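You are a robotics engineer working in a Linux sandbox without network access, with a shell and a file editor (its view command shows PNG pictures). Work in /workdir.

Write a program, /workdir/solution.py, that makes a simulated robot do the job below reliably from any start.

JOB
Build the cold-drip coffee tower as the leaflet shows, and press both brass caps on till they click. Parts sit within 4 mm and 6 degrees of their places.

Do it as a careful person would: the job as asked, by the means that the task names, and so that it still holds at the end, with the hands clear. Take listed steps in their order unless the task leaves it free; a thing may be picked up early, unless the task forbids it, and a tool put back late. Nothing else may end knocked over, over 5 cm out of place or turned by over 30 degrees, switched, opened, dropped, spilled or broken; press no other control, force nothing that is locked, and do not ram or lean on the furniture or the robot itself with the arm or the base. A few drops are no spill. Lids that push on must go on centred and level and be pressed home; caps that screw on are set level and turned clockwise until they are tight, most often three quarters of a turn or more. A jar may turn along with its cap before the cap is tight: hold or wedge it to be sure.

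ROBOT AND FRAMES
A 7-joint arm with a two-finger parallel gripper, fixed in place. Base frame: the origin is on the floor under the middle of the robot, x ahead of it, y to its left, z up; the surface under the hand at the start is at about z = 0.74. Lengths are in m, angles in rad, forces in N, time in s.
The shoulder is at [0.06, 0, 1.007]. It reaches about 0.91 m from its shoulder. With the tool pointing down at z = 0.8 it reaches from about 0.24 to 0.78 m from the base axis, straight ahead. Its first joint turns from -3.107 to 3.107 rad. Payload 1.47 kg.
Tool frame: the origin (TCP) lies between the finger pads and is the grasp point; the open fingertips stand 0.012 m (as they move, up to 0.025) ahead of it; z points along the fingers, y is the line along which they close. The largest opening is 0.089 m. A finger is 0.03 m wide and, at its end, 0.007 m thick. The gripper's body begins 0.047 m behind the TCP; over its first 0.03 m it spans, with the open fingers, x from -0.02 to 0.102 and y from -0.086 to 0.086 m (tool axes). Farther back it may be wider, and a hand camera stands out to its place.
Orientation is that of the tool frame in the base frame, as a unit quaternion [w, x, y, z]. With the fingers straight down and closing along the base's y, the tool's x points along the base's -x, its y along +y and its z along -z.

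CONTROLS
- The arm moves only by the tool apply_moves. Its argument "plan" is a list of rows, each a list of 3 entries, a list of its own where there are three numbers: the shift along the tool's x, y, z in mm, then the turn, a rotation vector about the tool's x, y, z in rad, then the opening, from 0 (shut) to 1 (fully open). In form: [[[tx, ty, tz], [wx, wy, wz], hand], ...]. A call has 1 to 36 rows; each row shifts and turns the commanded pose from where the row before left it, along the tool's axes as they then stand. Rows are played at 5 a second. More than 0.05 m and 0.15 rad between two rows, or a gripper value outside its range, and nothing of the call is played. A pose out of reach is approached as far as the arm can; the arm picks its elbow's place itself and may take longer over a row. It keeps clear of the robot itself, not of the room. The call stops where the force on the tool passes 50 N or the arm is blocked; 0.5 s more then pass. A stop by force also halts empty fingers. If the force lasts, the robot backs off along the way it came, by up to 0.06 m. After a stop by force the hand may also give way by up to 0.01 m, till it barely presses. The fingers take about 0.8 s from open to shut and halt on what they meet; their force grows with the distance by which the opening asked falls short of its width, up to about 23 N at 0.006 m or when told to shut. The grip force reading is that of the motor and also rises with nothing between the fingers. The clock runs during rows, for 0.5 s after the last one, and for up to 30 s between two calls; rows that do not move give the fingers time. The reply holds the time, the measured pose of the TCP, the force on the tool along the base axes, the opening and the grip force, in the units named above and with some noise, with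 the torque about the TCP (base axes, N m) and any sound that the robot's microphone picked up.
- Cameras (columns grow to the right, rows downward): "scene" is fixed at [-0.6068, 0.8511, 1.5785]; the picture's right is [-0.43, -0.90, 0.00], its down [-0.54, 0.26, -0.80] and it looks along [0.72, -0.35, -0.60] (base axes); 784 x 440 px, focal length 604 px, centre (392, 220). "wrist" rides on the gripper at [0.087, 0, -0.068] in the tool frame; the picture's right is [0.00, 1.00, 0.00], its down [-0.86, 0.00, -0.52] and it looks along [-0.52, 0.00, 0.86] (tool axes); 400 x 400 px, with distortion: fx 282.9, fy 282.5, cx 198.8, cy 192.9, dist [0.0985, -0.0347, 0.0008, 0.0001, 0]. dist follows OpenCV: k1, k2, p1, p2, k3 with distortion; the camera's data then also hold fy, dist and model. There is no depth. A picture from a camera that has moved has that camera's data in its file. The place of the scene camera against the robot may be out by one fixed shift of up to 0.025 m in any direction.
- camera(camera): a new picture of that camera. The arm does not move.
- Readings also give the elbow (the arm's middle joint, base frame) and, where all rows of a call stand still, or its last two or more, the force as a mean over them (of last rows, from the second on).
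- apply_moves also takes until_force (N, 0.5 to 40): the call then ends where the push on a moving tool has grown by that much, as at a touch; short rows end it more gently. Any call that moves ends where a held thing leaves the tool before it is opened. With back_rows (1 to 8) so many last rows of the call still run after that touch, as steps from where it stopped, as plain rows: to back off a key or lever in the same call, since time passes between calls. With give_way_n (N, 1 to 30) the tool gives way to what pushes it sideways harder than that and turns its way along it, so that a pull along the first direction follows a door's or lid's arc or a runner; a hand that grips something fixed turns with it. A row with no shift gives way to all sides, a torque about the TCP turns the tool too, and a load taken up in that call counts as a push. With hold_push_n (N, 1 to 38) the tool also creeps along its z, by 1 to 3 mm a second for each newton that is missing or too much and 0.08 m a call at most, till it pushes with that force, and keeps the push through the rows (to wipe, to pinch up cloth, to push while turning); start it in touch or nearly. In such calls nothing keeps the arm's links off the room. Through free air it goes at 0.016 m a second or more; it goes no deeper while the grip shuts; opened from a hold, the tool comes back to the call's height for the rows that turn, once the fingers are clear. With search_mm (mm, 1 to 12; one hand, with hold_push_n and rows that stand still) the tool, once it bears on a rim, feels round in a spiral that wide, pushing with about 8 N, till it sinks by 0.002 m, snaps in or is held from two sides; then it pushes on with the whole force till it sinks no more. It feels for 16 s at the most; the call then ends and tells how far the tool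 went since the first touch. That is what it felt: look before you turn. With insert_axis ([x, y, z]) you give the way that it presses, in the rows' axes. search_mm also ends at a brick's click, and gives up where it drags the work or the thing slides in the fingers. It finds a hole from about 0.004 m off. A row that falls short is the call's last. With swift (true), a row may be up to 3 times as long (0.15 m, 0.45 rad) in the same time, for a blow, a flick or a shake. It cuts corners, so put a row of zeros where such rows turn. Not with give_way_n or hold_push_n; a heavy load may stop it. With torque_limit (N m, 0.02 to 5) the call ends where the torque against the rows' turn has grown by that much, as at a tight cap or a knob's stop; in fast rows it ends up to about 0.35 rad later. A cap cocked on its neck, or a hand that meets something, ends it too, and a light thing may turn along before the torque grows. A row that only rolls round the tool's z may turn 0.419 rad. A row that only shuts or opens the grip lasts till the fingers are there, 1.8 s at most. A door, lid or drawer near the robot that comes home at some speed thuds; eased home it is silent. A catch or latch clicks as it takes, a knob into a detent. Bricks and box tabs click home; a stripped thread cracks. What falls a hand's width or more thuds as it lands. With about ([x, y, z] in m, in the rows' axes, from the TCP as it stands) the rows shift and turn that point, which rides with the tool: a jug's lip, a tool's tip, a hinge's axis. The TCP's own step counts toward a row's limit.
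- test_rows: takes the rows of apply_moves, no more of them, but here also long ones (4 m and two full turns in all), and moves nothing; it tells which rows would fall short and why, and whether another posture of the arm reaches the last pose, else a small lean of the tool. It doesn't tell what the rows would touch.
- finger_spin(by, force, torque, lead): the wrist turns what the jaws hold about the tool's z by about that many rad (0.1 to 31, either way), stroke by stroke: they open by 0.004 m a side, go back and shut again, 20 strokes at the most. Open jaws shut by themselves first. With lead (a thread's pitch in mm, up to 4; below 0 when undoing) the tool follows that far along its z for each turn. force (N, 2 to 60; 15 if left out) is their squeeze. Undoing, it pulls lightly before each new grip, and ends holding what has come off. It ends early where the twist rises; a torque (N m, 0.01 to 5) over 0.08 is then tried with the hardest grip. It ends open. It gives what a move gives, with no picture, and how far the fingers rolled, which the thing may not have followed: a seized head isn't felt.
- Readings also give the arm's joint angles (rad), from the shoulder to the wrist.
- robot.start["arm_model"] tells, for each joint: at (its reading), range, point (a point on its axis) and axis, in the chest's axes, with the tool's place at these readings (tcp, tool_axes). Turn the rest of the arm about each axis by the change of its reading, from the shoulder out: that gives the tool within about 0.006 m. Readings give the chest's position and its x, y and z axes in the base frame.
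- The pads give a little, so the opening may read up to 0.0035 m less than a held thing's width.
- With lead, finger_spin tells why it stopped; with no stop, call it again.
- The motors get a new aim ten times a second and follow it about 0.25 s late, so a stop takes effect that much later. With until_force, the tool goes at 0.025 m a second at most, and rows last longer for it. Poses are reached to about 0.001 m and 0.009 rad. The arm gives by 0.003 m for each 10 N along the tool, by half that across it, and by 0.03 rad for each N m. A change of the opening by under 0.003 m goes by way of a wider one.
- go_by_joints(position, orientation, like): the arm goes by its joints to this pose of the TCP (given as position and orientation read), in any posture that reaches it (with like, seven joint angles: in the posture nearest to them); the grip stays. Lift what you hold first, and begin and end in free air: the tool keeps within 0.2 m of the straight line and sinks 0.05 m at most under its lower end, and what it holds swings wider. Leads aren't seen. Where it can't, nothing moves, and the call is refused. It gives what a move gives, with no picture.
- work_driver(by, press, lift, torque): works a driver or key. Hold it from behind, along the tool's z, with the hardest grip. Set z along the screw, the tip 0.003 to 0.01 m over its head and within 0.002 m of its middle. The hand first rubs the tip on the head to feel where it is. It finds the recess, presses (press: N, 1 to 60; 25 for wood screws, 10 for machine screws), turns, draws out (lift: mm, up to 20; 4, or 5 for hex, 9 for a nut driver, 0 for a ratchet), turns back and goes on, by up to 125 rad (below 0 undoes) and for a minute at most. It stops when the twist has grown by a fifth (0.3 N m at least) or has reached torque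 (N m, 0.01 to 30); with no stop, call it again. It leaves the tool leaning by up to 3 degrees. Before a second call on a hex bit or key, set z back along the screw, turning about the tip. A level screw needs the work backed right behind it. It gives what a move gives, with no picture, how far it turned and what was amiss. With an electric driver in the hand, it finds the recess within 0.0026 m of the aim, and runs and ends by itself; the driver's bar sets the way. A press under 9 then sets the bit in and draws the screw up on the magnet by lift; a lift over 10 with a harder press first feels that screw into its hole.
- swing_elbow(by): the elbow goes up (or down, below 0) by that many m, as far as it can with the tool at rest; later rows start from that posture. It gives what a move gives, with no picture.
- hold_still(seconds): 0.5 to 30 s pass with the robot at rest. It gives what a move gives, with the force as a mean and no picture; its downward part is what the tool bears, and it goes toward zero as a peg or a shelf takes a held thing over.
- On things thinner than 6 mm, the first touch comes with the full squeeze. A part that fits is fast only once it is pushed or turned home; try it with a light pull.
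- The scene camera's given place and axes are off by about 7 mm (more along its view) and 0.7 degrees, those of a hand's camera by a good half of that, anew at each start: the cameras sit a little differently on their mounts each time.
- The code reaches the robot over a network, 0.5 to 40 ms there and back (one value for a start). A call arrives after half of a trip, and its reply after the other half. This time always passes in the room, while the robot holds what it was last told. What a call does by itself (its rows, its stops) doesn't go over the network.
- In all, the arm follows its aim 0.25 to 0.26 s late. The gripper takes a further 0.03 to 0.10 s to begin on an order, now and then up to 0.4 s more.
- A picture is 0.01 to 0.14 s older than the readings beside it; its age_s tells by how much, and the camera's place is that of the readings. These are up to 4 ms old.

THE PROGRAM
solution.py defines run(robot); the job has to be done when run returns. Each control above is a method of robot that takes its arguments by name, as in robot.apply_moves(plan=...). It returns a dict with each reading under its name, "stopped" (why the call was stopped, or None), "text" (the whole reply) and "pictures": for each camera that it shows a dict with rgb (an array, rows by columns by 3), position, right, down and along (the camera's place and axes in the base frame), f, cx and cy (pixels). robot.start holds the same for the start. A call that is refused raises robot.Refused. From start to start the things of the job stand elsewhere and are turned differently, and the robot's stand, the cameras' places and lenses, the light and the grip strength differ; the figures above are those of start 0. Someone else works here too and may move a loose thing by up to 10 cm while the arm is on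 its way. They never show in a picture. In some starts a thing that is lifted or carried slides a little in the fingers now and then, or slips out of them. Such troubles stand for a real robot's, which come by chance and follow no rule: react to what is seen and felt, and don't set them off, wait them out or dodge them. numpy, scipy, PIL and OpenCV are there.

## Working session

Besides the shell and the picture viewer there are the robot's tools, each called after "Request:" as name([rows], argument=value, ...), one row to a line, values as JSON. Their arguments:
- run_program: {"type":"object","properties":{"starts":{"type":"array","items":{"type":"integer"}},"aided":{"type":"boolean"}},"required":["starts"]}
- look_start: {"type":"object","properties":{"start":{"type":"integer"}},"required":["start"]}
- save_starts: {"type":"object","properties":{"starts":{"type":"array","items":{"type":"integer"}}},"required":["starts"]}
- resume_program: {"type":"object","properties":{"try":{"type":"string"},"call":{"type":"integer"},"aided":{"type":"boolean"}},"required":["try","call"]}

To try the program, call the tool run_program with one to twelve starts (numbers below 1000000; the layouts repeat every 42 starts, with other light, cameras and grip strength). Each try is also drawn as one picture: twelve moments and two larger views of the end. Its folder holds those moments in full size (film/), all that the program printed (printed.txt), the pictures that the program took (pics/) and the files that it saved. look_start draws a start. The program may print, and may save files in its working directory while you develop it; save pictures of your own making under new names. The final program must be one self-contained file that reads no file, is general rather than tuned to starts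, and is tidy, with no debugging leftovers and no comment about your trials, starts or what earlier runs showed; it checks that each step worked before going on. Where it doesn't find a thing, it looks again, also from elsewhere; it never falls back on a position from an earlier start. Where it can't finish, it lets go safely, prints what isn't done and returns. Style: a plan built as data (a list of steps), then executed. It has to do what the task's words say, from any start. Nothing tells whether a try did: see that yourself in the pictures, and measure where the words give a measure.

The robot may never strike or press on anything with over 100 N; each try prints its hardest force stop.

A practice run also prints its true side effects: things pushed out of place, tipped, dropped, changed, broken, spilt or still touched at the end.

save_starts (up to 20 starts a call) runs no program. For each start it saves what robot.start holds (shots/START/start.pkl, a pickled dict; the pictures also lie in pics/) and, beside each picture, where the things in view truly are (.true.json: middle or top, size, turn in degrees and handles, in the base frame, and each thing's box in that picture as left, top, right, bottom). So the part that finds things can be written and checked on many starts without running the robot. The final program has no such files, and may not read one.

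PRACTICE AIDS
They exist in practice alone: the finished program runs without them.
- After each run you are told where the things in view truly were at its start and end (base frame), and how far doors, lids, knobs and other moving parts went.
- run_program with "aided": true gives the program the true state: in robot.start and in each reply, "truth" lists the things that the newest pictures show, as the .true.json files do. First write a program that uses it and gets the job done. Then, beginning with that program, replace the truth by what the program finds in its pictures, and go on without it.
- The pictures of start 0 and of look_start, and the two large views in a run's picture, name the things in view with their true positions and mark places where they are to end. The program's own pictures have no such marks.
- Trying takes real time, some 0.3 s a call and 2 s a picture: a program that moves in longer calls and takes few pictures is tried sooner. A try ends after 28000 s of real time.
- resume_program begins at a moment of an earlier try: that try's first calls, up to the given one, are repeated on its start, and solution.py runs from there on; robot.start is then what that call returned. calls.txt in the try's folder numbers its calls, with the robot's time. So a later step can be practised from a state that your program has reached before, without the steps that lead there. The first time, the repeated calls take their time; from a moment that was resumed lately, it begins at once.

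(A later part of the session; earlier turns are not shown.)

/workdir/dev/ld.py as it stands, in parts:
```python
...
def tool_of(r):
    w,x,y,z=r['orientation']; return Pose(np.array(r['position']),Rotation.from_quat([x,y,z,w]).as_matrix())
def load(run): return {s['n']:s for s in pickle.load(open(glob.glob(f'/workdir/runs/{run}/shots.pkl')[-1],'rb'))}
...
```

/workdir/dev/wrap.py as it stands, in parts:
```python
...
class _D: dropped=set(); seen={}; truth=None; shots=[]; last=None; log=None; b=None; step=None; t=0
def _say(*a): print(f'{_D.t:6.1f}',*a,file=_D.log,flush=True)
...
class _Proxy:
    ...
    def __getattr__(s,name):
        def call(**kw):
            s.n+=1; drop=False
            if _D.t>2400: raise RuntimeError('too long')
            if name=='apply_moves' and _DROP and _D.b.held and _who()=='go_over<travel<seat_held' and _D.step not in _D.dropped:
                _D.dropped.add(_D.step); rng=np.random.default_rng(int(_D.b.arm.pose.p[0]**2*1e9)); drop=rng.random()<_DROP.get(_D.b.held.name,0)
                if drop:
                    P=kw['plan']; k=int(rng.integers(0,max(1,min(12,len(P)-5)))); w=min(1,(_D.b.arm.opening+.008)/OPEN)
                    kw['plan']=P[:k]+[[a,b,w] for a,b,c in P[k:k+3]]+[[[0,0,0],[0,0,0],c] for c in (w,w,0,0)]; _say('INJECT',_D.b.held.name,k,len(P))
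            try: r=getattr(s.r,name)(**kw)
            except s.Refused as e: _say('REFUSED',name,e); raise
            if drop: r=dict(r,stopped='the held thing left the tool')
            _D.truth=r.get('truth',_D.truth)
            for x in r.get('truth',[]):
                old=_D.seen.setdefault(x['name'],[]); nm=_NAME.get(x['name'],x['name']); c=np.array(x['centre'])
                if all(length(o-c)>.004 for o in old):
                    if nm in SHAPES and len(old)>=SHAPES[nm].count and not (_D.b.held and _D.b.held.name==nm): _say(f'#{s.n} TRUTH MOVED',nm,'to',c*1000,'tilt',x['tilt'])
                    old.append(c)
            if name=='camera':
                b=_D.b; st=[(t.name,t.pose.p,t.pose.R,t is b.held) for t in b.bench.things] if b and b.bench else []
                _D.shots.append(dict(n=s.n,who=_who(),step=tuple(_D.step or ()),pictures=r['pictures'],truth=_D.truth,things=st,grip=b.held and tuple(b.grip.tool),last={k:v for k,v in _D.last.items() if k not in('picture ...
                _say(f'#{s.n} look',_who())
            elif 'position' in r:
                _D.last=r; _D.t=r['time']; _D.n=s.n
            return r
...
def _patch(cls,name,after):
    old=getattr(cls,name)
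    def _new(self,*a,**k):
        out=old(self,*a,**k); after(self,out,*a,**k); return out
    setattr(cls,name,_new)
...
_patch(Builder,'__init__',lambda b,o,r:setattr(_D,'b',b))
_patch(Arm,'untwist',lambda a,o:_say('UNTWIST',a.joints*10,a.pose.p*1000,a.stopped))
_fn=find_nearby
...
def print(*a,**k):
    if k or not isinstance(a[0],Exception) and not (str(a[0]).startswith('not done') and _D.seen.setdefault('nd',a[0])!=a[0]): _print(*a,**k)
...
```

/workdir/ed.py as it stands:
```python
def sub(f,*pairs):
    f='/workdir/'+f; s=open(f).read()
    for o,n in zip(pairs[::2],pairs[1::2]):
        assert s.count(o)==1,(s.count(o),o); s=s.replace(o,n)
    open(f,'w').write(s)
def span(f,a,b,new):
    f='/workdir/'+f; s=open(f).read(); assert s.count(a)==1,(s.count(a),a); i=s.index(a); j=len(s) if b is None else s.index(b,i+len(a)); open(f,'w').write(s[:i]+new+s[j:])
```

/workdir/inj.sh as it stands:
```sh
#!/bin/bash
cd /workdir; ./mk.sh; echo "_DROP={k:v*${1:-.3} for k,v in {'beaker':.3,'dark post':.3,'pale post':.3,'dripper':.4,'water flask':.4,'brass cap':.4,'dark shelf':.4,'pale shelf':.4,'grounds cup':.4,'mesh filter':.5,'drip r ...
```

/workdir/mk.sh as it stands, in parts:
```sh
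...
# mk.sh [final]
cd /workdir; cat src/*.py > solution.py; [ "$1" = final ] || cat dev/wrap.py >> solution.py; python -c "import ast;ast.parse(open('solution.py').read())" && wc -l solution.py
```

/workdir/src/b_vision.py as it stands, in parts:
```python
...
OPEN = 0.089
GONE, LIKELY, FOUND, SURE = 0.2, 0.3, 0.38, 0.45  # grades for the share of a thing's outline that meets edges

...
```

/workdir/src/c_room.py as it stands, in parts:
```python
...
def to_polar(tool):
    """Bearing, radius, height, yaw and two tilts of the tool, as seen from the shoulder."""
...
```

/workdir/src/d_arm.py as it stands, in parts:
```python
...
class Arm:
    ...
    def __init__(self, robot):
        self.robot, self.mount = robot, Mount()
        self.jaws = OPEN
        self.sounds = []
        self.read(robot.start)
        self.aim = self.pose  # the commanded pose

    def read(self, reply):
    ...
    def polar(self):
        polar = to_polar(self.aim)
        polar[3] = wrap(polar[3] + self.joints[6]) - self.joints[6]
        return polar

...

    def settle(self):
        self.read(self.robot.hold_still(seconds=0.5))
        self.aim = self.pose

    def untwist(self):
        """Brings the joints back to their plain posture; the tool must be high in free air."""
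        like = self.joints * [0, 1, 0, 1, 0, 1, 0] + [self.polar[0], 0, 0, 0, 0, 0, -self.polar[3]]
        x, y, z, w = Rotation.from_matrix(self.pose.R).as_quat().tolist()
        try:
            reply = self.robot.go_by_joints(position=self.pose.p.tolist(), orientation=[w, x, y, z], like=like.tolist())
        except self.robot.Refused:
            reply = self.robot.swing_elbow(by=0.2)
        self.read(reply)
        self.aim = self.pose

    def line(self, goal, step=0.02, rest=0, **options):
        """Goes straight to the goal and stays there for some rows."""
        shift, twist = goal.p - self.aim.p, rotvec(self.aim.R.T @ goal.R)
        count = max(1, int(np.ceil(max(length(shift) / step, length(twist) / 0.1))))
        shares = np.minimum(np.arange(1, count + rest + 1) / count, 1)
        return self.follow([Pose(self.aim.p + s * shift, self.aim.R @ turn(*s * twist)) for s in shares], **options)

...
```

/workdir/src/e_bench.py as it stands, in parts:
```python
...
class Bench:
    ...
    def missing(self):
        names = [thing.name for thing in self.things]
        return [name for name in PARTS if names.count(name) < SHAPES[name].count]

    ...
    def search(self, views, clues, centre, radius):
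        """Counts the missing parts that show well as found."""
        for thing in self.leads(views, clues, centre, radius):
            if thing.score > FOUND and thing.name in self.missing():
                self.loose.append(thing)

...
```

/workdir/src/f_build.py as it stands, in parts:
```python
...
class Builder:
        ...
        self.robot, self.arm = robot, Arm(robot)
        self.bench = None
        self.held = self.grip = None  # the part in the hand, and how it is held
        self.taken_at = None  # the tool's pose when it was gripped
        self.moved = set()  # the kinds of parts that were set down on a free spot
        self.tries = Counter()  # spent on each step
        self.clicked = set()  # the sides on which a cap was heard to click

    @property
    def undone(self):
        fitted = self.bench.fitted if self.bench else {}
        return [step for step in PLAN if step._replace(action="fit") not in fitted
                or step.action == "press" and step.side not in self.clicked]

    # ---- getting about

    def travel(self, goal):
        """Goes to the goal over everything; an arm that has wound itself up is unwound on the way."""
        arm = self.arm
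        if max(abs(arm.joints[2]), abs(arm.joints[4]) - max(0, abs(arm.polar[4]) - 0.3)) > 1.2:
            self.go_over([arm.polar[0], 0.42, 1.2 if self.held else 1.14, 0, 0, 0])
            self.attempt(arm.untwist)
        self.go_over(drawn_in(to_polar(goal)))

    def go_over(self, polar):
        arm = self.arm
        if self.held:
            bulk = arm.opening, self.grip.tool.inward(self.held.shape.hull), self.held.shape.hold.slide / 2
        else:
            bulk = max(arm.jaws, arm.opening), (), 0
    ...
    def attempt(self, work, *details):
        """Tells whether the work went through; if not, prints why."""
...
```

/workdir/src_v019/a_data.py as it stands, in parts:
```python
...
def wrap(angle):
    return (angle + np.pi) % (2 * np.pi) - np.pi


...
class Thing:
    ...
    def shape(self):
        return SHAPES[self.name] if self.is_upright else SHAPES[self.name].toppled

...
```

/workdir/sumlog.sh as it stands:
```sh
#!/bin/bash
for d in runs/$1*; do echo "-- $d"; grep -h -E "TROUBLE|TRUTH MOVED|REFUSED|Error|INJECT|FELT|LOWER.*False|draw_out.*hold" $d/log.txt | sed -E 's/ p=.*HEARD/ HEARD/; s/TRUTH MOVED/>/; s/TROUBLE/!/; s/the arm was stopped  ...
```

Request:
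run_program(starts=[1030,1035,1036,1037,1038,1039], aided=true)

```text
start 1030: the program ran to its end; ended at 647 s after 350 calls; force stops 0; side effects: none; picture: runs/021_start1030/film.png
truly, at the start (base frame, m): tower base middle [0.414, 0.435, 0.764], turned -45.0 degrees; coffee beaker middle [0.209, 0.433, 0.781], turned -44.0 degrees; dark post middle [0.565, 0.238, 0.809], turned -50.0 degrees; pale post middle [0.641, 0.303, 0.8], turned -50.0 degrees; dark post middle [0.603, 0.27, 0.809], turned -50.0 degrees; pale post middle [0.679, 0.335, 0.8], turned -50.0 degrees; dark shelf middle [0.22, 0.562, 0.759], turned 133.0 degrees; pale shelf middle [0.402, 0.612, 0.757], turned -49.0 degrees; grounds cup middle [0.416, 0.281, 0.769], turned 146.0 degrees; mesh filter middle [0.314, 0.327, 0.756], turned -109.0 degrees; drip ring middle [0.451, 0.182, 0.75], turned 100.0 degrees; brass dripper middle [0.518, 0.491, 0.76], turned -2.0 degrees; water flask middle [0.589, 0.387, 0.779], turned -137.0 degrees; flask lid middle [0.099, 0.483, 0.755], turned -72.0 degrees; brass cap middle [0.275, 0.404, 0.75], turned 33.0 degrees; brass cap middle [0.496, 0.296, 0.75], turned -100.0 degrees
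truly, at the end (base frame, m): tower base middle [0.414, 0.435, 0.764], turned -45.0 degrees; coffee beaker middle [0.413, 0.435, 0.798], turned -59.0 degrees; dark post middle [0.367, 0.482, 0.826], turned -25.0 degrees; pale post middle [0.367, 0.482, 0.916], turned -54.0 degrees; dark shelf middle [0.414, 0.436, 0.859], turned 135.0 degrees; pale shelf middle [0.413, 0.435, 0.951], turned 135.0 degrees; grounds cup middle [0.414, 0.435, 0.874], turned 171.0 degrees; brass dripper middle [0.413, 0.436, 0.955], turned 43.0 degrees; water flask middle [0.414, 0.436, 0.998], turned -32.0 degrees; flask lid middle [0.414, 0.436, 1.042], turned -37.0 degrees; brass cap middle [0.367, 0.482, 0.966], turned 0.0 degrees; brass cap middle [0.46, 0.388, 0.966], turned -25.0 degrees
t 646.8 pics 90 cpu 97

start 1035: the program ran to its end; ended at 1239 s after 561 calls; force stops 0; side effects: none; picture: runs/021_start1035/film.png
truly, at the start (base frame, m): tower base middle [0.367, 0.517, 0.764], turned -49.0 degrees; coffee beaker middle [0.116, 0.525, 0.781], turned 128.0 degrees; dark post middle [0.503, 0.302, 0.809], turned -36.0 degrees; pale post middle [0.562, 0.383, 0.8], turned -36.0 degrees; dark post middle [0.533, 0.343, 0.809], turned -36.0 degrees; pale post middle [0.591, 0.424, 0.8], turned -36.0 degrees; dark shelf middle [0.184, 0.63, 0.759], turned -46.0 degrees; pale shelf middle [0.251, 0.694, 0.759], turned -46.0 degrees; grounds cup middle [0.204, 0.481, 0.769], turned -54.0 degrees; mesh filter middle [0.243, 0.41, 0.756], turned -40.0 degrees; drip ring middle [0.283, 0.34, 0.75], turned -50.0 degrees; brass dripper middle [0.519, 0.454, 0.76], turned 116.0 degrees; water flask middle [0.357, 0.254, 0.779], turned 5.0 degrees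; flask lid middle [0.031, 0.56, 0.755], turned 146.0 degrees; brass cap middle [0.383, 0.349, 0.75], turned -42.0 degrees; brass cap middle [0.346, 0.378, 0.75], turned -82.0 degrees
truly, at the end (base frame, m): tower base middle [0.367, 0.517, 0.764], turned -49.0 degrees; coffee beaker middle [0.368, 0.517, 0.798], turned -172.0 degrees; dark post middle [0.411, 0.467, 0.826], turned -15.0 degrees; pale post middle [0.324, 0.566, 0.916], turned -46.0 degrees; dark post middle [0.323, 0.566, 0.826], turned -15.0 degrees; pale post middle [0.411, 0.467, 0.916], turned -115.0 degrees; dark shelf middle [0.368, 0.516, 0.859], turned 132.0 degrees; pale shelf middle [0.368, 0.516, 0.951], turned -49.0 degrees; grounds cup middle [0.368, 0.516, 0.874], turned -63.0 degrees; drip ring middle [0.369, 0.516, 0.903], turned 11.0 degrees; brass dripper middle [0.368, 0.515, 0.955], turned -132.0 degrees; water flask middle [0.369, 0.515, 0.998], turned 26.0 degrees; flask lid middle [0.369, 0.515, 1.042], turned -153.0 degrees; brass cap middle [0.324, 0.566, 0.966], turned -21.0 degrees; brass cap middle [0.411, 0.467, 0.966], turned -41.0 degrees
t 1239.1 pics 166 cpu 379

start 1036: the program ran to its end; ended at 1605 s after 697 calls; force stops 0; side effects: none; picture: runs/021_start1036/film.png
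truly, at the start (base frame, m): tower base middle [0.308, 0.541, 0.764], turned -45.0 degrees; coffee beaker middle [0.06, 0.544, 0.781], turned -40.0 degrees; dark post middle [0.45, 0.349, 0.809], turned -50.0 degrees; pale post middle [0.526, 0.414, 0.8], turned -50.0 degrees; dark post middle [0.488, 0.381, 0.809], turned -50.0 degrees; pale post middle [0.564, 0.446, 0.8], turned -50.0 degrees; dark shelf middle [0.14, 0.672, 0.758], turned -62.0 degrees; pale shelf middle [0.23, 0.773, 0.759], turned -52.0 degrees; grounds cup middle [0.135, 0.502, 0.769], turned -47.0 degrees; mesh filter middle [0.411, 0.587, 0.756], turned -36.0 degrees; drip ring middle [0.207, 0.435, 0.75], turned 96.0 degrees; brass dripper middle [0.379, 0.213, 0.76], turned 164.0 degrees; water flask middle [0.415, 0.434, 0.779], turned -110.0 degrees; flask lid middle [0.006, 0.619, 0.755], turned -16.0 degrees; brass cap middle [0.274, 0.338, 0.75], turned 155.0 degrees; brass cap middle [0.366, 0.369, 0.75], turned 85.0 degrees
truly, at the end (base frame, m): tower base middle [0.308, 0.541, 0.764], turned -45.0 degrees; coffee beaker middle [0.308, 0.541, 0.798], turned -63.0 degrees; dark post middle [0.261, 0.588, 0.826], turned -15.0 degrees; pale post middle [0.261, 0.588, 0.916], turned -45.0 degrees; dark post middle [0.354, 0.495, 0.826], turned -30.0 degrees; pale post middle [0.354, 0.494, 0.916], turned -120.0 degrees; dark shelf middle [0.308, 0.541, 0.859], turned -45.0 degrees; pale shelf middle [0.307, 0.541, 0.951], turned -45.0 degrees; grounds cup middle [0.308, 0.541, 0.874], turned -61.0 degrees; drip ring middle [0.307, 0.542, 0.903], turned 90.0 degrees; brass dripper middle [0.307, 0.541, 0.955], turned 179.0 degrees; water flask middle [0.307, 0.541, 0.998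], turned -73.0 degrees; flask lid middle [0.307, 0.542, 1.042], turned 49.0 degrees; brass cap middle [0.261, 0.588, 0.966], turned -87.0 degrees; brass cap middle [0.354, 0.494, 0.966], turned -130.0 degrees
t 1605.1 pics 213 cpu 622

start 1037: the program ran to its end; ended at 908 s after 441 calls; force stops 0; side effects: none; picture: runs/021_start1037/film.png
truly, at the start (base frame, m): tower base middle [0.364, 0.499, 0.764], turned -48.0 degrees; coffee beaker middle [0.132, 0.547, 0.781], turned -55.0 degrees; dark post middle [0.492, 0.324, 0.809], turned -56.0 degrees; pale post middle [0.575, 0.379, 0.8], turned -56.0 degrees; dark post middle [0.533, 0.351, 0.809], turned -56.0 degrees; pale post middle [0.617, 0.407, 0.8], turned -56.0 degrees; dark shelf middle [0.207, 0.628, 0.759], turned -45.0 degrees; pale shelf middle [0.281, 0.721, 0.759], turned -28.0 degrees; grounds cup middle [0.197, 0.477, 0.769], turned -29.0 degrees; mesh filter middle [0.271, 0.444, 0.756], turned -47.0 degrees; drip ring middle [0.328, 0.348, 0.75], turned -51.0 degrees; brass dripper middle [0.395, 0.629, 0.76], turned -46.0 degrees; water flask middle [0.523, 0.511, 0.779], turned -72.0 degrees; flask lid middle [0.067, 0.604, 0.755], turned -43.0 degrees; brass cap middle [0.384, 0.32, 0.75], turned -52.0 degrees; brass cap middle [0.411, 0.352, 0.75], turned 37.0 degrees
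truly, at the end (base frame, m): tower base middle [0.364, 0.499, 0.764], turned -48.0 degrees; coffee beaker middle [0.364, 0.499, 0.798], turned -111.0 degrees; dark post middle [0.408, 0.449, 0.826], turned -45.0 degrees; pale post middle [0.32, 0.547, 0.916], turned -55.0 degrees; dark post middle [0.32, 0.547, 0.826], turned -35.0 degrees; pale post middle [0.408, 0.45, 0.916], turned -134.0 degrees; dark shelf middle [0.364, 0.499, 0.859], turned -48.0 degrees; pale shelf middle [0.364, 0.498, 0.951], turned 132.0 degrees; grounds cup middle [0.364, 0.499, 0.874], turned -37.0 degrees; drip ring middle [0.364, 0.498, 0.903], turned 2.0 degrees; brass dripper middle [0.364, 0.498, 0.955], turned 67.0 degrees; water flask middle [0.364, 0.499, 0.998], turned 70.0 degrees; flask lid middle [0.364, 0.499, 1.042], turned -1.0 degrees; brass cap middle [0.32, 0.547, 0.966], turned -31.0 degrees; brass cap middle [0.408, 0.45, 0.966], turned 139.0 degrees
t 907.7 pics 122 cpu 282

start 1038: the program ran to its end; ended at 1161 s after 535 calls; force stops 0; side effects: none; picture: runs/021_start1038/film.png
truly, at the start (base frame, m): tower base middle [0.338, 0.421, 0.764], turned -48.0 degrees; coffee beaker middle [0.117, 0.429, 0.781], turned -55.0 degrees; dark post middle [0.441, 0.154, 0.809], turned -47.0 degrees; pale post middle [0.514, 0.223, 0.8], turned -47.0 degrees; dark post middle [0.477, 0.188, 0.809], turned -47.0 degrees; pale post middle [0.55, 0.257, 0.8], turned -47.0 degrees; dark shelf middle [0.162, 0.55, 0.755], turned -60.0 degrees; pale shelf middle [0.31, 0.634, 0.759], turned -42.0 degrees; grounds cup middle [0.185, 0.384, 0.769], turned -46.0 degrees; mesh filter middle [0.254, 0.325, 0.756], turned -98.0 degrees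; drip ring middle [0.328, 0.229, 0.75], turned -37.0 degrees; brass dripper middle [0.416, 0.289, 0.76], turned 43.0 degrees; water flask middle [0.451, 0.553, 0.778], turned 34.0 degrees; flask lid middle [0.055, 0.508, 0.755], turned -106.0 degrees; brass cap middle [0.451, 0.249, 0.75], turned -82.0 degrees; brass cap middle [0.467, 0.327, 0.75], turned 87.0 degrees
truly, at the end (base frame, m): tower base middle [0.338, 0.421, 0.764], turned -48.0 degrees; coffee beaker middle [0.336, 0.421, 0.798], turned -82.0 degrees; dark post middle [0.382, 0.372, 0.826], turned -22.0 degrees; pale post middle [0.382, 0.372, 0.916], turned 100.0 degrees; dark post middle [0.293, 0.469, 0.826], turned -4.0 degrees; pale post middle [0.293, 0.469, 0.916], turned 136.0 degrees; dark shelf middle [0.338, 0.42, 0.859], turned 133.0 degrees; pale shelf middle [0.337, 0.421, 0.951], turned 133.0 degrees; grounds cup middle [0.338, 0.419, 0.874], turned -73.0 degrees; drip ring middle [0.338, 0.419, 0.903], turned -25.0 degrees; brass dripper middle [0.337, 0.421, 0.955], turned 134.0 degrees; water flask middle [0.337, 0.422, 0.998], turned 16.0 degrees; flask lid middle [0.337, 0.422, 1.042], turned -36.0 degrees; brass cap middle [0.293, 0.469, 0.966], turned 10.0 degrees; brass cap middle [0.382, 0.372, 0.966], turned 169.0 degrees
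t 1161.2 pics 160 cpu 650

start 1039: the program ran to its end; ended at 1002 s after 463 calls; force stops 0; side effects: none; picture: runs/021_start1039/film.png
truly, at the start (base frame, m): tower base middle [0.312, 0.477, 0.764], turned -47.0 degrees; coffee beaker middle [0.127, 0.494, 0.781], turned -139.0 degrees; dark post middle [0.497, 0.319, 0.809], turned -52.0 degrees; pale post middle [0.575, 0.381, 0.8], turned -52.0 degrees; dark post middle [0.536, 0.35, 0.809], turned -52.0 degrees; pale post middle [0.614, 0.412, 0.8], turned -52.0 degrees; dark shelf middle [0.163, 0.642, 0.759], turned -14.0 degrees; pale shelf middle [0.233, 0.714, 0.759], turned -39.0 degrees; grounds cup middle [0.366, 0.595, 0.769], turned 19.0 degrees; mesh filter middle [0.243, 0.304, 0.756], turned 32.0 degrees; drip ring middle [0.308, 0.248, 0.75], turned 6.0 degrees; brass dripper middle [0.348, 0.168, 0.76], turned 141.0 degrees; water flask middle [0.464, 0.395, 0.779], turned 142.0 degrees; flask lid middle [0.004, 0.547, 0.755], turned -39.0 degrees; brass cap middle [0.251, 0.389, 0.75], turned 115.0 degrees; brass cap middle [0.385, 0.369, 0.75], turned 11.0 degrees
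truly, at the end (base frame, m): tower base middle [0.312, 0.477, 0.764], turned -47.0 degrees; coffee beaker middle [0.312, 0.477, 0.798], turned -156.0 degrees; dark post middle [0.266, 0.525, 0.826], turned -18.0 degrees; pale post middle [0.266, 0.525, 0.916], turned -70.0 degrees; dark post middle [0.357, 0.43, 0.826], turned -38.0 degrees; pale post middle [0.357, 0.429, 0.916], turned 174.0 degrees; dark shelf middle [0.312, 0.477, 0.859], turned 134.0 degrees; pale shelf middle [0.312, 0.477, 0.951], turned 133.0 degrees; grounds cup middle [0.312, 0.479, 0.874], turned 78.0 degrees; drip ring middle [0.311, 0.479, 0.903], turned 19.0 degrees; brass dripper middle [0.312, 0.477, 0.955], turned 164.0 degrees; water flask middle [0.311, 0.477, 0.998], turned -173.0 degrees; flask lid middle [0.312, 0.478, 1.042], turned 24.0 degrees; brass cap middle [0.266, 0.525, 0.966], turned -11.0 degrees; brass cap middle [0.357, 0.429, 0.966], turned 164.0 degrees
t 1001.5 pics 133 cpu 344
```

```bash
cd /workdir; cp -r src src_v021; ./sumlog.sh 021 16; for s in 1035 1036; do echo $s; grep -h -E "INJECT|LEAD r=0.04 c=3|TAKE|TROUBLE" runs/021_start$s/log.txt | grep -v -E "s=0\.[12]|left the tool" | grep -B1 -A1 -E "LEAD|TROUBLE|INJECT" | sed -E 's/\[[-0-9. ]+\] \[[-0-9. ]+\] lean/lean/; s/ w [0-9]+ spare.*//; s/r=0.04 c=3 //; s/\.[0-9]( |\])/\1/g; s/ +/ /g' | grep -v '^--' | cut -c1-130; done
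```

```text
-- runs/021_start1030
169 INJECT dark shelf 9 34
-- runs/021_start1035
73 INJECT beaker 7 14
73 #33 > dark shelf to [183 641 759] tilt 0
223 ! the grounds cup is not where it was
283 ! the fingers met something beside the beaker
317 #110 > beaker to [210 538 769] tilt 90
319 ! the fingers met something beside the beaker
352 ! the beaker is not where it was
516 FELT beaker s=0.66 at [131.7 537 779.7] tilt 179.8 dT=[-0.3  0 -0.3] tiltT=180
619 #215 > beaker to [118 547 769] tilt 90
681 FELT beaker s=0.73 at [123.7 527.9 780.3] tilt 0.1 dT=[-0.3 -0.1 -0.7] tiltT=0
814 INJECT grounds cup 1 14
931 INJECT drip ring 2 16
-- runs/021_start1036
222 INJECT dark shelf 5 15
274 ! the tower is not as it was
508 INJECT pale post 11 21
817 ! the pale shelf did not come up: stopped in row 4: the held thing left the tool
893 INJECT brass cap 8 18
1239 INJECT water flask 6 24
1457 ! the water flask did not come up: stopped in row 4: the held thing left the tool
1490 #642 > water flask to [324 366 779] tilt 0
1504 ! the water flask is not where it was
-- runs/021_start1037
132 INJECT beaker 8 14
132 #60 > mesh filter to [230 408 756] tilt 0
294 #107 > mesh filter to [228 403 756] tilt 0
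383 FELT beaker s=0.72 at [163.4 563.9 780.1] tilt 0.1 dT=[ 0.4 -0.1 -0.9] tiltT=0
581 REFUSED go_by_joints it found no way there; nothing moved
-- runs/021_start1038
131 INJECT dark post 1 14
343 INJECT pale post 4 19
494 ! the pale post is not where it was
548 ! the fingers met something beside the pale post
715 ! the brass cap has slipped off the pads
767 INJECT brass cap 7 19
906 INJECT water flask 6 33
-- runs/021_start1039
164 INJECT dark shelf 4 29
204 #111 > dark shelf to [165 646 759] tilt 0
265 ! the mesh filter is not where it was
310 #163 > mesh filter to [190 374 756] tilt 0
313 ! the mesh filter is not where it was
429 INJECT pale post 4 20
527 INJECT pale post 11 20
724 ! the water flask is not where it was
870 INJECT water flask 7 19
1035
 55 TAKE beaker cost 0.2/0 lean 0.00
 73 INJECT beaker 7 14
 176 LEAD dark shelf s=0.79 at [182 641 759] tilt 0 dT=[-0 0 0] tiltT=0
 195 LEAD beaker s=0.65 at [208 534 769] tilt 90 dT=[-0 0 -0] tiltT=90
 195 TAKE grounds cup cost 0.1/0 lean 0.01
 223 TROUBLE the grounds cup is not where it was
 255 LEAD grounds cup s=0.66 at [202. 478 768] tilt 0 dT=[ 0. -0 -0] tiltT=0
 255 TAKE beaker cost 9.7/2 lean -0.12
 283 TROUBLE the fingers met something beside the beaker
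 298 TAKE beaker cost 12.7/2 lean -0.12
 319 TROUBLE the fingers met something beside the beaker
 334 TAKE beaker cost 15.6/2 lean -0.12
 352 TROUBLE the beaker is not where it was
 398 LEAD beaker s=0.68 at [209 538. 769] tilt 90 dT=[-0 0. 0] tiltT=90
 426 LEAD dark shelf s=0.76 at [182 643 759] tilt 0 dT=[-0 0 0] tiltT=0
 426 TAKE beaker cost 13.8/4 lean -0.33
 501 LEAD beaker s=0.66 at [131 537. 779] tilt 179 dT=[-0 0. -0] tiltT=180
 516 TAKE beaker cost 3.8/0 lean 0.84
 596 LEAD beaker s=0.81 at [119. 547 769] tilt 89 dT=[ 0. -0 -0] tiltT=90
 596 TAKE beaker cost 1.0/0 lean 0.62
 665 LEAD beaker s=0.73 at [123 527 780] tilt 0 dT=[-0 -0 -0] tiltT=0
 681 TAKE beaker cost 0.2/0 lean 0.00
 802 TAKE grounds cup cost 0.2/0 lean 0.00
 814 INJECT grounds cup 1 14
 850 LEAD grounds cup s=0.60 at [187 486 768] tilt 0 dT=[-0 0 -0] tiltT=0
 850 TAKE grounds cup cost 0.2/0 lean 0.00
 919 TAKE drip ring cost 1.6/0 lean 0.24
 931 INJECT drip ring 2 16
 967 LEAD drip ring s=0.88 at [298. 319 750. ] tilt 0 dT=[0. 0 0. ] tiltT=0
 967 TAKE drip ring cost 1.7/0 lean 0.22
1036
 55 TAKE pale shelf cost 4.4/4 lean 0.40
 118 LEAD pale shelf s=0.97 at [337 286 747] tilt 0 dT=[0 0 0] tiltT=0
 118 TAKE beaker cost 0.2/0 lean 0.00
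 208 TAKE dark shelf cost 0.7/0 lean 0.05
 222 INJECT dark shelf 5 15
 258 LEAD dark shelf s=0.41 at [202 611 753. ] tilt 14 dT=[ 36 -54 -1. ] tiltT=14
 258 TAKE dark shelf cost 1.1/0 lean 0.02
 274 TROUBLE the tower is not as it was
 315 LEAD dark shelf s=0.36 at [100 617 753] tilt 12 dT=[-13 -25 -0] tiltT=13
 329 LEAD dark shelf s=0.87 at [114. 642 753] tilt 13 dT=[ 0. -0 -0] tiltT=13
 343 TAKE dark shelf cost 0.5/0 lean -0.00
 494 TAKE pale post cost 0.6/0 lean -0.00
 508 INJECT pale post 11 21
 567 LEAD pale post s=0.81 at [474 529 752] tilt 90 dT=[-0 -0 -0] tiltT=90
 567 TAKE pale post cost 6.4/0 lean 0.20
 669 LEAD pale post s=0.86 at [110 541 752. ] tilt 90 dT=[0 0 0. ] tiltT=90
 669 TAKE pale post cost 1.2/0 lean -0.43
 761 LEAD pale post s=0.89 at [218 431 791] tilt 0 dT=[ 0 -0 -1] tiltT=0
 761 TAKE pale post cost 0.2/0 lean -0.00
 804 TAKE pale shelf cost 0.4/0 lean 0.00
 847 LEAD pale shelf s=0.93 at [337 283 746] tilt 0 dT=[ 0 0 -0] tiltT=0
 847 TAKE pale shelf cost 0.6/0 lean -0.00
 880 TAKE brass cap cost 0.3/0 lean -0.00
 893 INJECT brass cap 8 18
 953 LEAD brass cap s=0.71 at [253 447 750] tilt 178 dT=[-0 -0 0] tiltT=180
 953 TAKE brass cap cost 5.1/0 lean -0.08
1050 LEAD brass cap s=0.58 at [347 299 752] tilt 90 dT=[ 0 0 -0] tiltT=90
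1050 TAKE brass cap cost 0.9/0 lean -0.21
1126 LEAD brass cap s=0.91 at [347 299 750. ] tilt 0 dT=[-0 0 -0. ] tiltT=0
1126 TAKE brass cap cost 0.3/0 lean -0.00
1226 TAKE water flask cost 0.4/0 lean 0.00
1239 INJECT water flask 6 24
1352 LEAD water flask s=0.79 at [385 389 770] tilt 89 dT=[ 0 0 -0] tiltT=90
1352 TAKE water flask cost 0.8/0 lean 0.73
1435 LEAD water flask s=0.80 at [369 292 778] tilt 0 dT=[-0 0 -0] tiltT=0
1435 TAKE water flask cost 0.2/0 lean -0.00
1490 LEAD water flask s=0.79 at [369 292 778] tilt 0 dT=[-0 -0 -0] tiltT=0
1490 TAKE water flask cost 0.2/0 lean 0.00
1504 TROUBLE the water flask is not where it was
1535 LEAD water flask s=0.80 at [324 365 778] tilt 0 dT=[ 0 -0 -0] tiltT=0
1535 TAKE water flask cost 0.2/0 lean 0.00
```

```bash
cd /workdir; grep -h -E "^ +[0-9.]+ +(LEAD r=0.04 c=[0-9] )?(dark|pale) shelf s=" runs/01[5-9]*/log.txt runs/02*/log.txt | sed -E 's/.*(dark|pale) shelf s=([0-9.]+).*dT=(.*)/\2 \1 \3/' | sort | awk '$1>0.3' | head -14 | cut -c1-80; sed -n '/INJECT dark shelf/,/tower is not/p' runs/021_start1036/log.txt | grep -E "LEAD|fit|HELD|TAKE" | grep -v "^ *[0-9.]* #" | cut -c1-170;  grep -B6 "cap has slipped" runs/021_start1038/log.txt | cut -c1-190; grep -A3 REFUSED runs/021_start1037/log.txt | cut -c1-150
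```

```text
0.31 dark [ 63.9 -97.2   1.2] tiltT=14
0.33 dark [-24.  -45.   -2.5] tiltT=13
0.36 dark [-13.8 -25.9  -0.7] tiltT=13
0.37 dark [ 34.9 -51.6  -4.1] tiltT=14
0.40 pale [ 30.3 -34.9  -0.4] tiltT=0
0.41 dark [ 36.2 -54.4  -1. ] tiltT=14
0.66 pale [-0.3 -0.8  0.8] tiltT=18
0.73 dark [-0.6 -0.   0.4] tiltT=0
0.73 dark [0.3 0.4 0. ] tiltT=16
0.75 dark [ 0.5 -0.3  0.6] tiltT=0
0.75 dark [-0.2 -0.3  1. ] tiltT=0
0.75 dark [-0.6 -0.1  0.3] tiltT=0
0.75 dark [-0.7 -0.1  0.3] tiltT=0
0.76 dark [-0.1  0.4  0.6] tiltT=0
 240.7     fit follow_tower base moved [-0.1 -0.2  0. ] [ 0.  -0.   0.1] s=0.84/9.28 tilt 0.0 dT=[-0.6 -0.2  0.4] tiltT=0
 240.7     fit follow_tower base moved [-0.1 -0.2  0. ] [ 0.  -0.   0.1] s=0.84/9.28 tilt 0.0 dT=[-0.6 -0.2  0.4] tiltT=0
 240.7     fit follow_tower base moved [ 0.5 -0.8  0. ] [ 0.  -0.  -0.1] s=0.29/9.38 tilt 0.0 dT=[-9.   8.2  0.4] tiltT=0
 240.7     fit follow_tower base moved [ 0.1  0.4 -0. ] [ 0.  -0.  -0.8] s=0.25/6.41 tilt 0.0 dT=[ 83.7 -86.5   0.4] tiltT=0
 240.7     fit follow_tower base moved [-0.7  0.5  0. ] [-0.   0.   0.1] s=0.29/9.02 tilt 0.0 dT=[ 7.8 -8.5  0.4] tiltT=0
 240.7     LEAD r=0.04 c=4 dark shelf s=0.37 at [200.9 614.4 749.9] tilt 1.8 dT=[ 34.9 -51.6  -4.1] tiltT=14
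 240.7     LEAD r=0.04 c=4 dark shelf s=0.31 at [229.9 568.8 755.2] tilt 14.0 dT=[ 63.9 -97.2   1.2] tiltT=14
 258.0     LEAD r=0.04 c=3 dark shelf s=0.41 at [202.2 611.6 753. ] tilt 14.6 dT=[ 36.2 -54.4  -1. ] tiltT=14
 258.0     LEAD r=0.04 c=3 dark shelf s=0.24 at [179.2 647.4 756.6] tilt 12.8 dT=[ 13.2 -18.6   2.6] tiltT=14
 258.0 == fit dark shelf 0
 258.0     TAKE dark shelf cost 1.1/0.8 [18.   0.  27.1] [0. 0.] lean 0.02 w 68 spare 133 yaw 0.8
 262.9     fit sight dark shelf moved [-0.2  0.3  0. ] [0.1 0.1 0.2] s=0.41/0.79 tilt 14.6 dT=[ 36.  -54.1  -1. ] tiltT=14
 267.3     fit sight dark shelf moved [-0.2  0.4  0. ] [ 0.1  0.1 -0.1] s=0.42/1.57 tilt 14.6 dT=[ 35.8 -53.7  -1. ] tiltT=14
 274.6     HELD dark shelf moved [-0.1 -0.  -0.6] [ 0.1 -0.7 -0.1] s=0.29/0.81 tilt 0.7 dT=[ 45.9 -44.8   0.3] tiltT=2
 274.6     fit follow_tower base moved [0. 0. 0.] [0. 0. 0.] s=0.00/0.52 tilt 0.0 dT=[-0.6 -0.2  0.4] tiltT=0
 711.1 #347 look pick<fit<attempt
 711.1     fit sight brass cap moved [ 0. -0.  0.] [-0. -0. -0.] s=0.91/1.65 tilt 0.0 dT=[-0.1  0.2 -0.1] tiltT=0
 711.1     fit sight brass cap moved [ 0.9 -1.1  0. ] [-0. -0. -0.] s=0.31/1.30 tilt 180.0 dT=[ 0.8 -0.9 -0.1] tiltT=0
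 712.4 #348 pick<fit<attempt n=3 p=[466.7 327.4 769.5] err=[ 0.3  0.6 -0.3] 0.2d F=[ 0.1 -0.9 -1. ] w=34.7/34 {'until_force': 4}   
 713.7 #349 pick<fit<attempt n=2 p=[466.7 327.1 769.5] err=[ 0.3  0.3 -0.3] 0.4d F=[ 0.2 -0.  -0. ] w=21.8/0    
 715.1 #350 pick<fit<attempt n=4 p=[467.1 327.4 804.1] err=[ 0.7  0.6 -0.7] 0.4d F=[ 0.1 -0.1 -0.3] w=0.0/0    
 715.1 TROUBLE the brass cap has slipped off the pads
 581.0 REFUSED go_by_joints it found no way there; nothing moved
 582.0 UNTWIST [ 27.4   2.6 -20.6  14.6   2.4  18.   -2. ] [ 314.1  333.9 1200.6] None
 585.0 #257 go_over<travel<seat_held n=12 p=[363.9 496.8 951.8] err=[ 1.4  0.9 -0.7] 0.1d F=[ 0.1  0.5 -0.6] w=55.3/0    
 585.0 #258 look seat_held<fit<attempt
--
 793.6 REFUSED go_by_joints it found no way there; nothing moved
 794.6 UNTWIST [ 27.3   2.2 -21.4  14.8   1.9  17.8  -1.6] [ 356.5  297.2 1199.4] None
 797.7 #377 go_over<travel<seat_held n=10 p=[ 405.5  451.1 1016.2] err=[-2.3  1.8  0. ] 0.3d F=[ 0.2  0.1 -0.9] w=21.9/0    
 797.7 #378 look seat_held<fit<attempt
```

```bash
cd /workdir; grep -E "UNTWIST|REFUSED" runs/021_start1037/log.txt | cut -c1-120; python - <<'E'
exec(open('/workdir/dev/ld.py').read())
S=load('021_start1037')
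for n,s in S.items():
    if 520<s['last']['time']<640 or 760<s['last']['time']<810: print(n,round(s['last']['time']),s['who'][:12],np.array(s['last']['joint angles']),to_polar(tool_of(s['last'])))
import pickle
st=pickle.load(open(glob.glob('shots/*/start.pkl')[0],'rb')); print(st['arm_model'])
E
```

```text
 300.8 UNTWIST [11.  -0.9  0.6 14.6  0.1 17.7 -0. ] [ 227.9  386.6 1200.2] None
 581.0 REFUSED go_by_joints it found no way there; nothing moved
 582.0 UNTWIST [ 27.4   2.6 -20.6  14.6   2.4  18.   -2. ] [ 314.1  333.9 1200.6] None
 793.6 REFUSED go_by_joints it found no way there; nothing moved
 794.6 UNTWIST [ 27.3   2.2 -21.4  14.8   1.9  17.8  -1.6] [ 356.5  297.2 1199.4] None
227 533 check_seat<f [ 1.72  0.56 -0.91  1.54  0.46  1.26 -0.34] [ 1.02  0.58  0.95  0.06 -0.    0.  ]
229 538 pick<fit<att [ 2.24  0.18 -1.07  2.33  0.24  0.74 -0.23] [1.18 0.44 0.84 0.04 0.   0.  ]
232 542 pick<fit<att [ 2.09  0.34 -0.89  2.34  0.46  0.63 -0.38] [1.18 0.44 0.79 0.05 0.   0.  ]
237 550 seat_held<fi [ 1.77  0.6  -1.01  1.51  0.5   1.31 -0.36] [ 1.02  0.58  0.97  0.05 -0.01 -0.  ]
245 563 check_seat<f [ 1.74  0.58 -0.96  1.49  0.47  1.32 -0.35] [ 1.02  0.58  0.97  0.06 -0.01  0.01]
247 569 pick<fit<att [ 2.45  0.43 -1.42  2.48  0.52  0.51  0.44] [ 0.92  0.44  0.83 -0.74 -0.16 -0.17]
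250 573 pick<fit<att [ 2.15  0.47 -1.07  2.48  0.66  0.36  0.36] [ 0.92  0.44  0.78 -0.74 -0.15 -0.17]
258 585 seat_held<fi [ 1.98  0.45 -1.1   1.84  0.54  0.92 -0.41] [ 1.02  0.58  0.95  0.06  0.01 -0.22]
266 595 check_seat<f [ 2.    0.41 -1.14  1.79  0.48  1.   -0.37] [ 1.03  0.58  0.98  0.05  0.01 -0.21]
268 600 pick<fit<att [ 1.2   0.84 -0.9   1.31  0.65  1.29 -0.75] [ 0.64  0.64  0.9   0.41  0.   -0.01]
271 604 pick<fit<att [ 1.21  0.91 -0.86  1.39  0.71  1.16 -0.79] [ 0.63  0.64  0.83  0.41  0.   -0.01]
276 613 seat_held<fi [ 1.76  0.66 -0.97  1.29  0.53  1.46 -0.24] [ 1.13  0.61  1.   -0.05 -0.    0.  ]
284 627 check_seat<f [ 1.72  0.64 -0.92  1.25  0.5   1.49 -0.22] [ 1.13  0.61  1.01 -0.05  0.01  0.  ]
286 632 pick<fit<att [ 0.91  0.97 -0.61  0.9   0.5   1.39 -1.83] [ 0.63  0.69  0.9   1.64 -0.   -0.  ]
289 637 pick<fit<att [ 0.95  1.02 -0.61  1.02  0.55  1.24 -1.86] [ 0.63  0.69  0.83  1.64 -0.   -0.  ]
357 764 seat_held<fi [ 1.77  0.67 -1.03  1.25  0.57  1.5  -0.27] [ 1.13  0.61  1.02 -0.04  0.   -0.  ]
365 774 check_seat<f [ 1.76  0.66 -1.03  1.19  0.56  1.55 -0.24] [ 1.13  0.61  1.04 -0.05  0.   -0.01]
367 781 pick<fit<att [ 1.94  0.87 -1.34  2.02  0.96  1.13  1.03] [ 0.79  0.5   0.83 -1.66 -0.01  0.02]
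370 785 pick<fit<att [ 1.88  0.92 -1.21  2.05  1.06  1.01  0.97] [ 0.79  0.5   0.77 -1.66 -0.01  0.  ]
378 798 seat_held<fi [ 1.73  0.56 -1.12  1.46  0.5   1.44 -0.31] [ 0.92  0.57  1.02 -0.    0.    0.01]
386 808 check_seat<f [ 1.72  0.54 -1.13  1.41  0.48  1.49 -0.3 ] [ 0.91  0.57  1.04  0.    0.   -0.  ]
{'at': [0.89064, -0.18099, 0.00489, 2.13244, 0.00087, 1.19014, -2.24659], 'range': [[-3.05433, 3.05433], [-2.02458, 2.05949], [-3.05433, 3.05433], [-0.05236, 3.15905], [-3.05433, 3.05433], [-1.65806, 3.10669], [-3.05433, 3.05433]], 'point': [[0.06, 0.0, 0.0], [0.06, 0.0, 0.0], [0.0268, -0.041, 0.2882], [0.0591, -0.0007, 0.2977], [0.2759, 0.2699, 0.2424], [0.2759, 0.2699, 0.2424], [0.3235, 0.3292, 0.1454]], 'axis': [[0.0, 0.0, 1.0], [-0.7775, 0.6289, 0.0], [-0.1132, -0.14, 0.9837], [-0.7805, 0.6252, -0.0009], [0.5807, 0.7244, -0.3715], [-0.7803, 0.6255, 0.0], [0.0, 0.0, -1.0]], 'slides': [False, False, False, False, False, False, False], 'tcp': [0.3235, 0.3292, -0.0044], 'tool_axes': [[-1.0, 0.0, 0.0], [0.0, 1.0, 0.0], [0.0, 0.0, -1.0]]}
```

```bash
cd /workdir; python - <<'E'
from ed import *
span('src/d_arm.py','    def untwist(self):','    def line(','''    @property
    def is_wound_up(self):
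        return max(abs(self.joints[2]), abs(self.joints[4]) - max(0, abs(self.polar[4]) - 0.3)) > 1.2

    def unwind(self):
        """Brings the joints back to their plain posture; the tool must be high in free air."""
        self.start_from(self.robot.swing_elbow(by=0.2))
        if self.is_wound_up:
            like = self.joints * [0, 1, 0, 1, 0, 1, 0] + [self.polar[0], 0, 0, 0, 0, 0, -self.polar[3]]
            x, y, z, w = Rotation.from_matrix(self.pose.R).as_quat().tolist()
            self.start_from(self.robot.go_by_joints(position=self.pose.p.tolist(), orientation=[w, x, y, z],
                                                    like=like.tolist()))

''')
sub('src/d_arm.py','''    def settle(self):
        self.read(self.robot.hold_still(seconds=0.5))
        self.aim = self.pose
''','''    def settle(self):
        self.start_from(self.robot.hold_still(seconds=0.5))
''','''        self.read(robot.start)
        self.aim = self.pose  # the commanded pose
''','''        self.start_from(robot.start)

    def start_from(self, reply):
        self.read(reply)
        self.aim = self.pose  # the commanded pose
''')
sub('src/f_build.py','''        if max(abs(arm.joints[2]), abs(arm.joints[4]) - max(0, abs(arm.polar[4]) - 0.3)) > 1.2:
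            self.go_over([arm.polar[0], 0.42, 1.2 if self.held else 1.14, 0, 0, 0])
            self.attempt(arm.untwist)
''','''        if arm.is_wound_up:
            self.go_over([arm.polar[0], 0.52, 1.17, 0, 0, 0])
            self.attempt(arm.unwind)
''')
sub('src/e_bench.py','''            if thing.score > FOUND and thing.name in self.missing():
''','''            if thing.score > (FOUND if thing.shape.is_round else SURE) and thing.name in self.missing():
''')
sub('src/b_vision.py','0.2, 0.3, 0.38, 0.45 ','0.2, 0.3, 0.38, 0.48 ')
sub('dev/wrap.py',"_patch(Arm,'untwist',lambda a,o:_say('UNTWIST',a.joints*10,a.pose.p*1000,a.stopped))","_patch(Arm,'unwind',lambda a,o:_say('UNTWIST',_D.j0*10,a.joints*10,a.pose.p*1000,a.stopped,_D.lastname))",
"            s.n+=1; drop=False\n","            s.n+=1; drop=False; _D.lastname=name\n            if name=='swing_elbow': _D.j0=_D.b.arm.joints\n")
E
./inj.sh .35
```

```text
2055 solution.py
```

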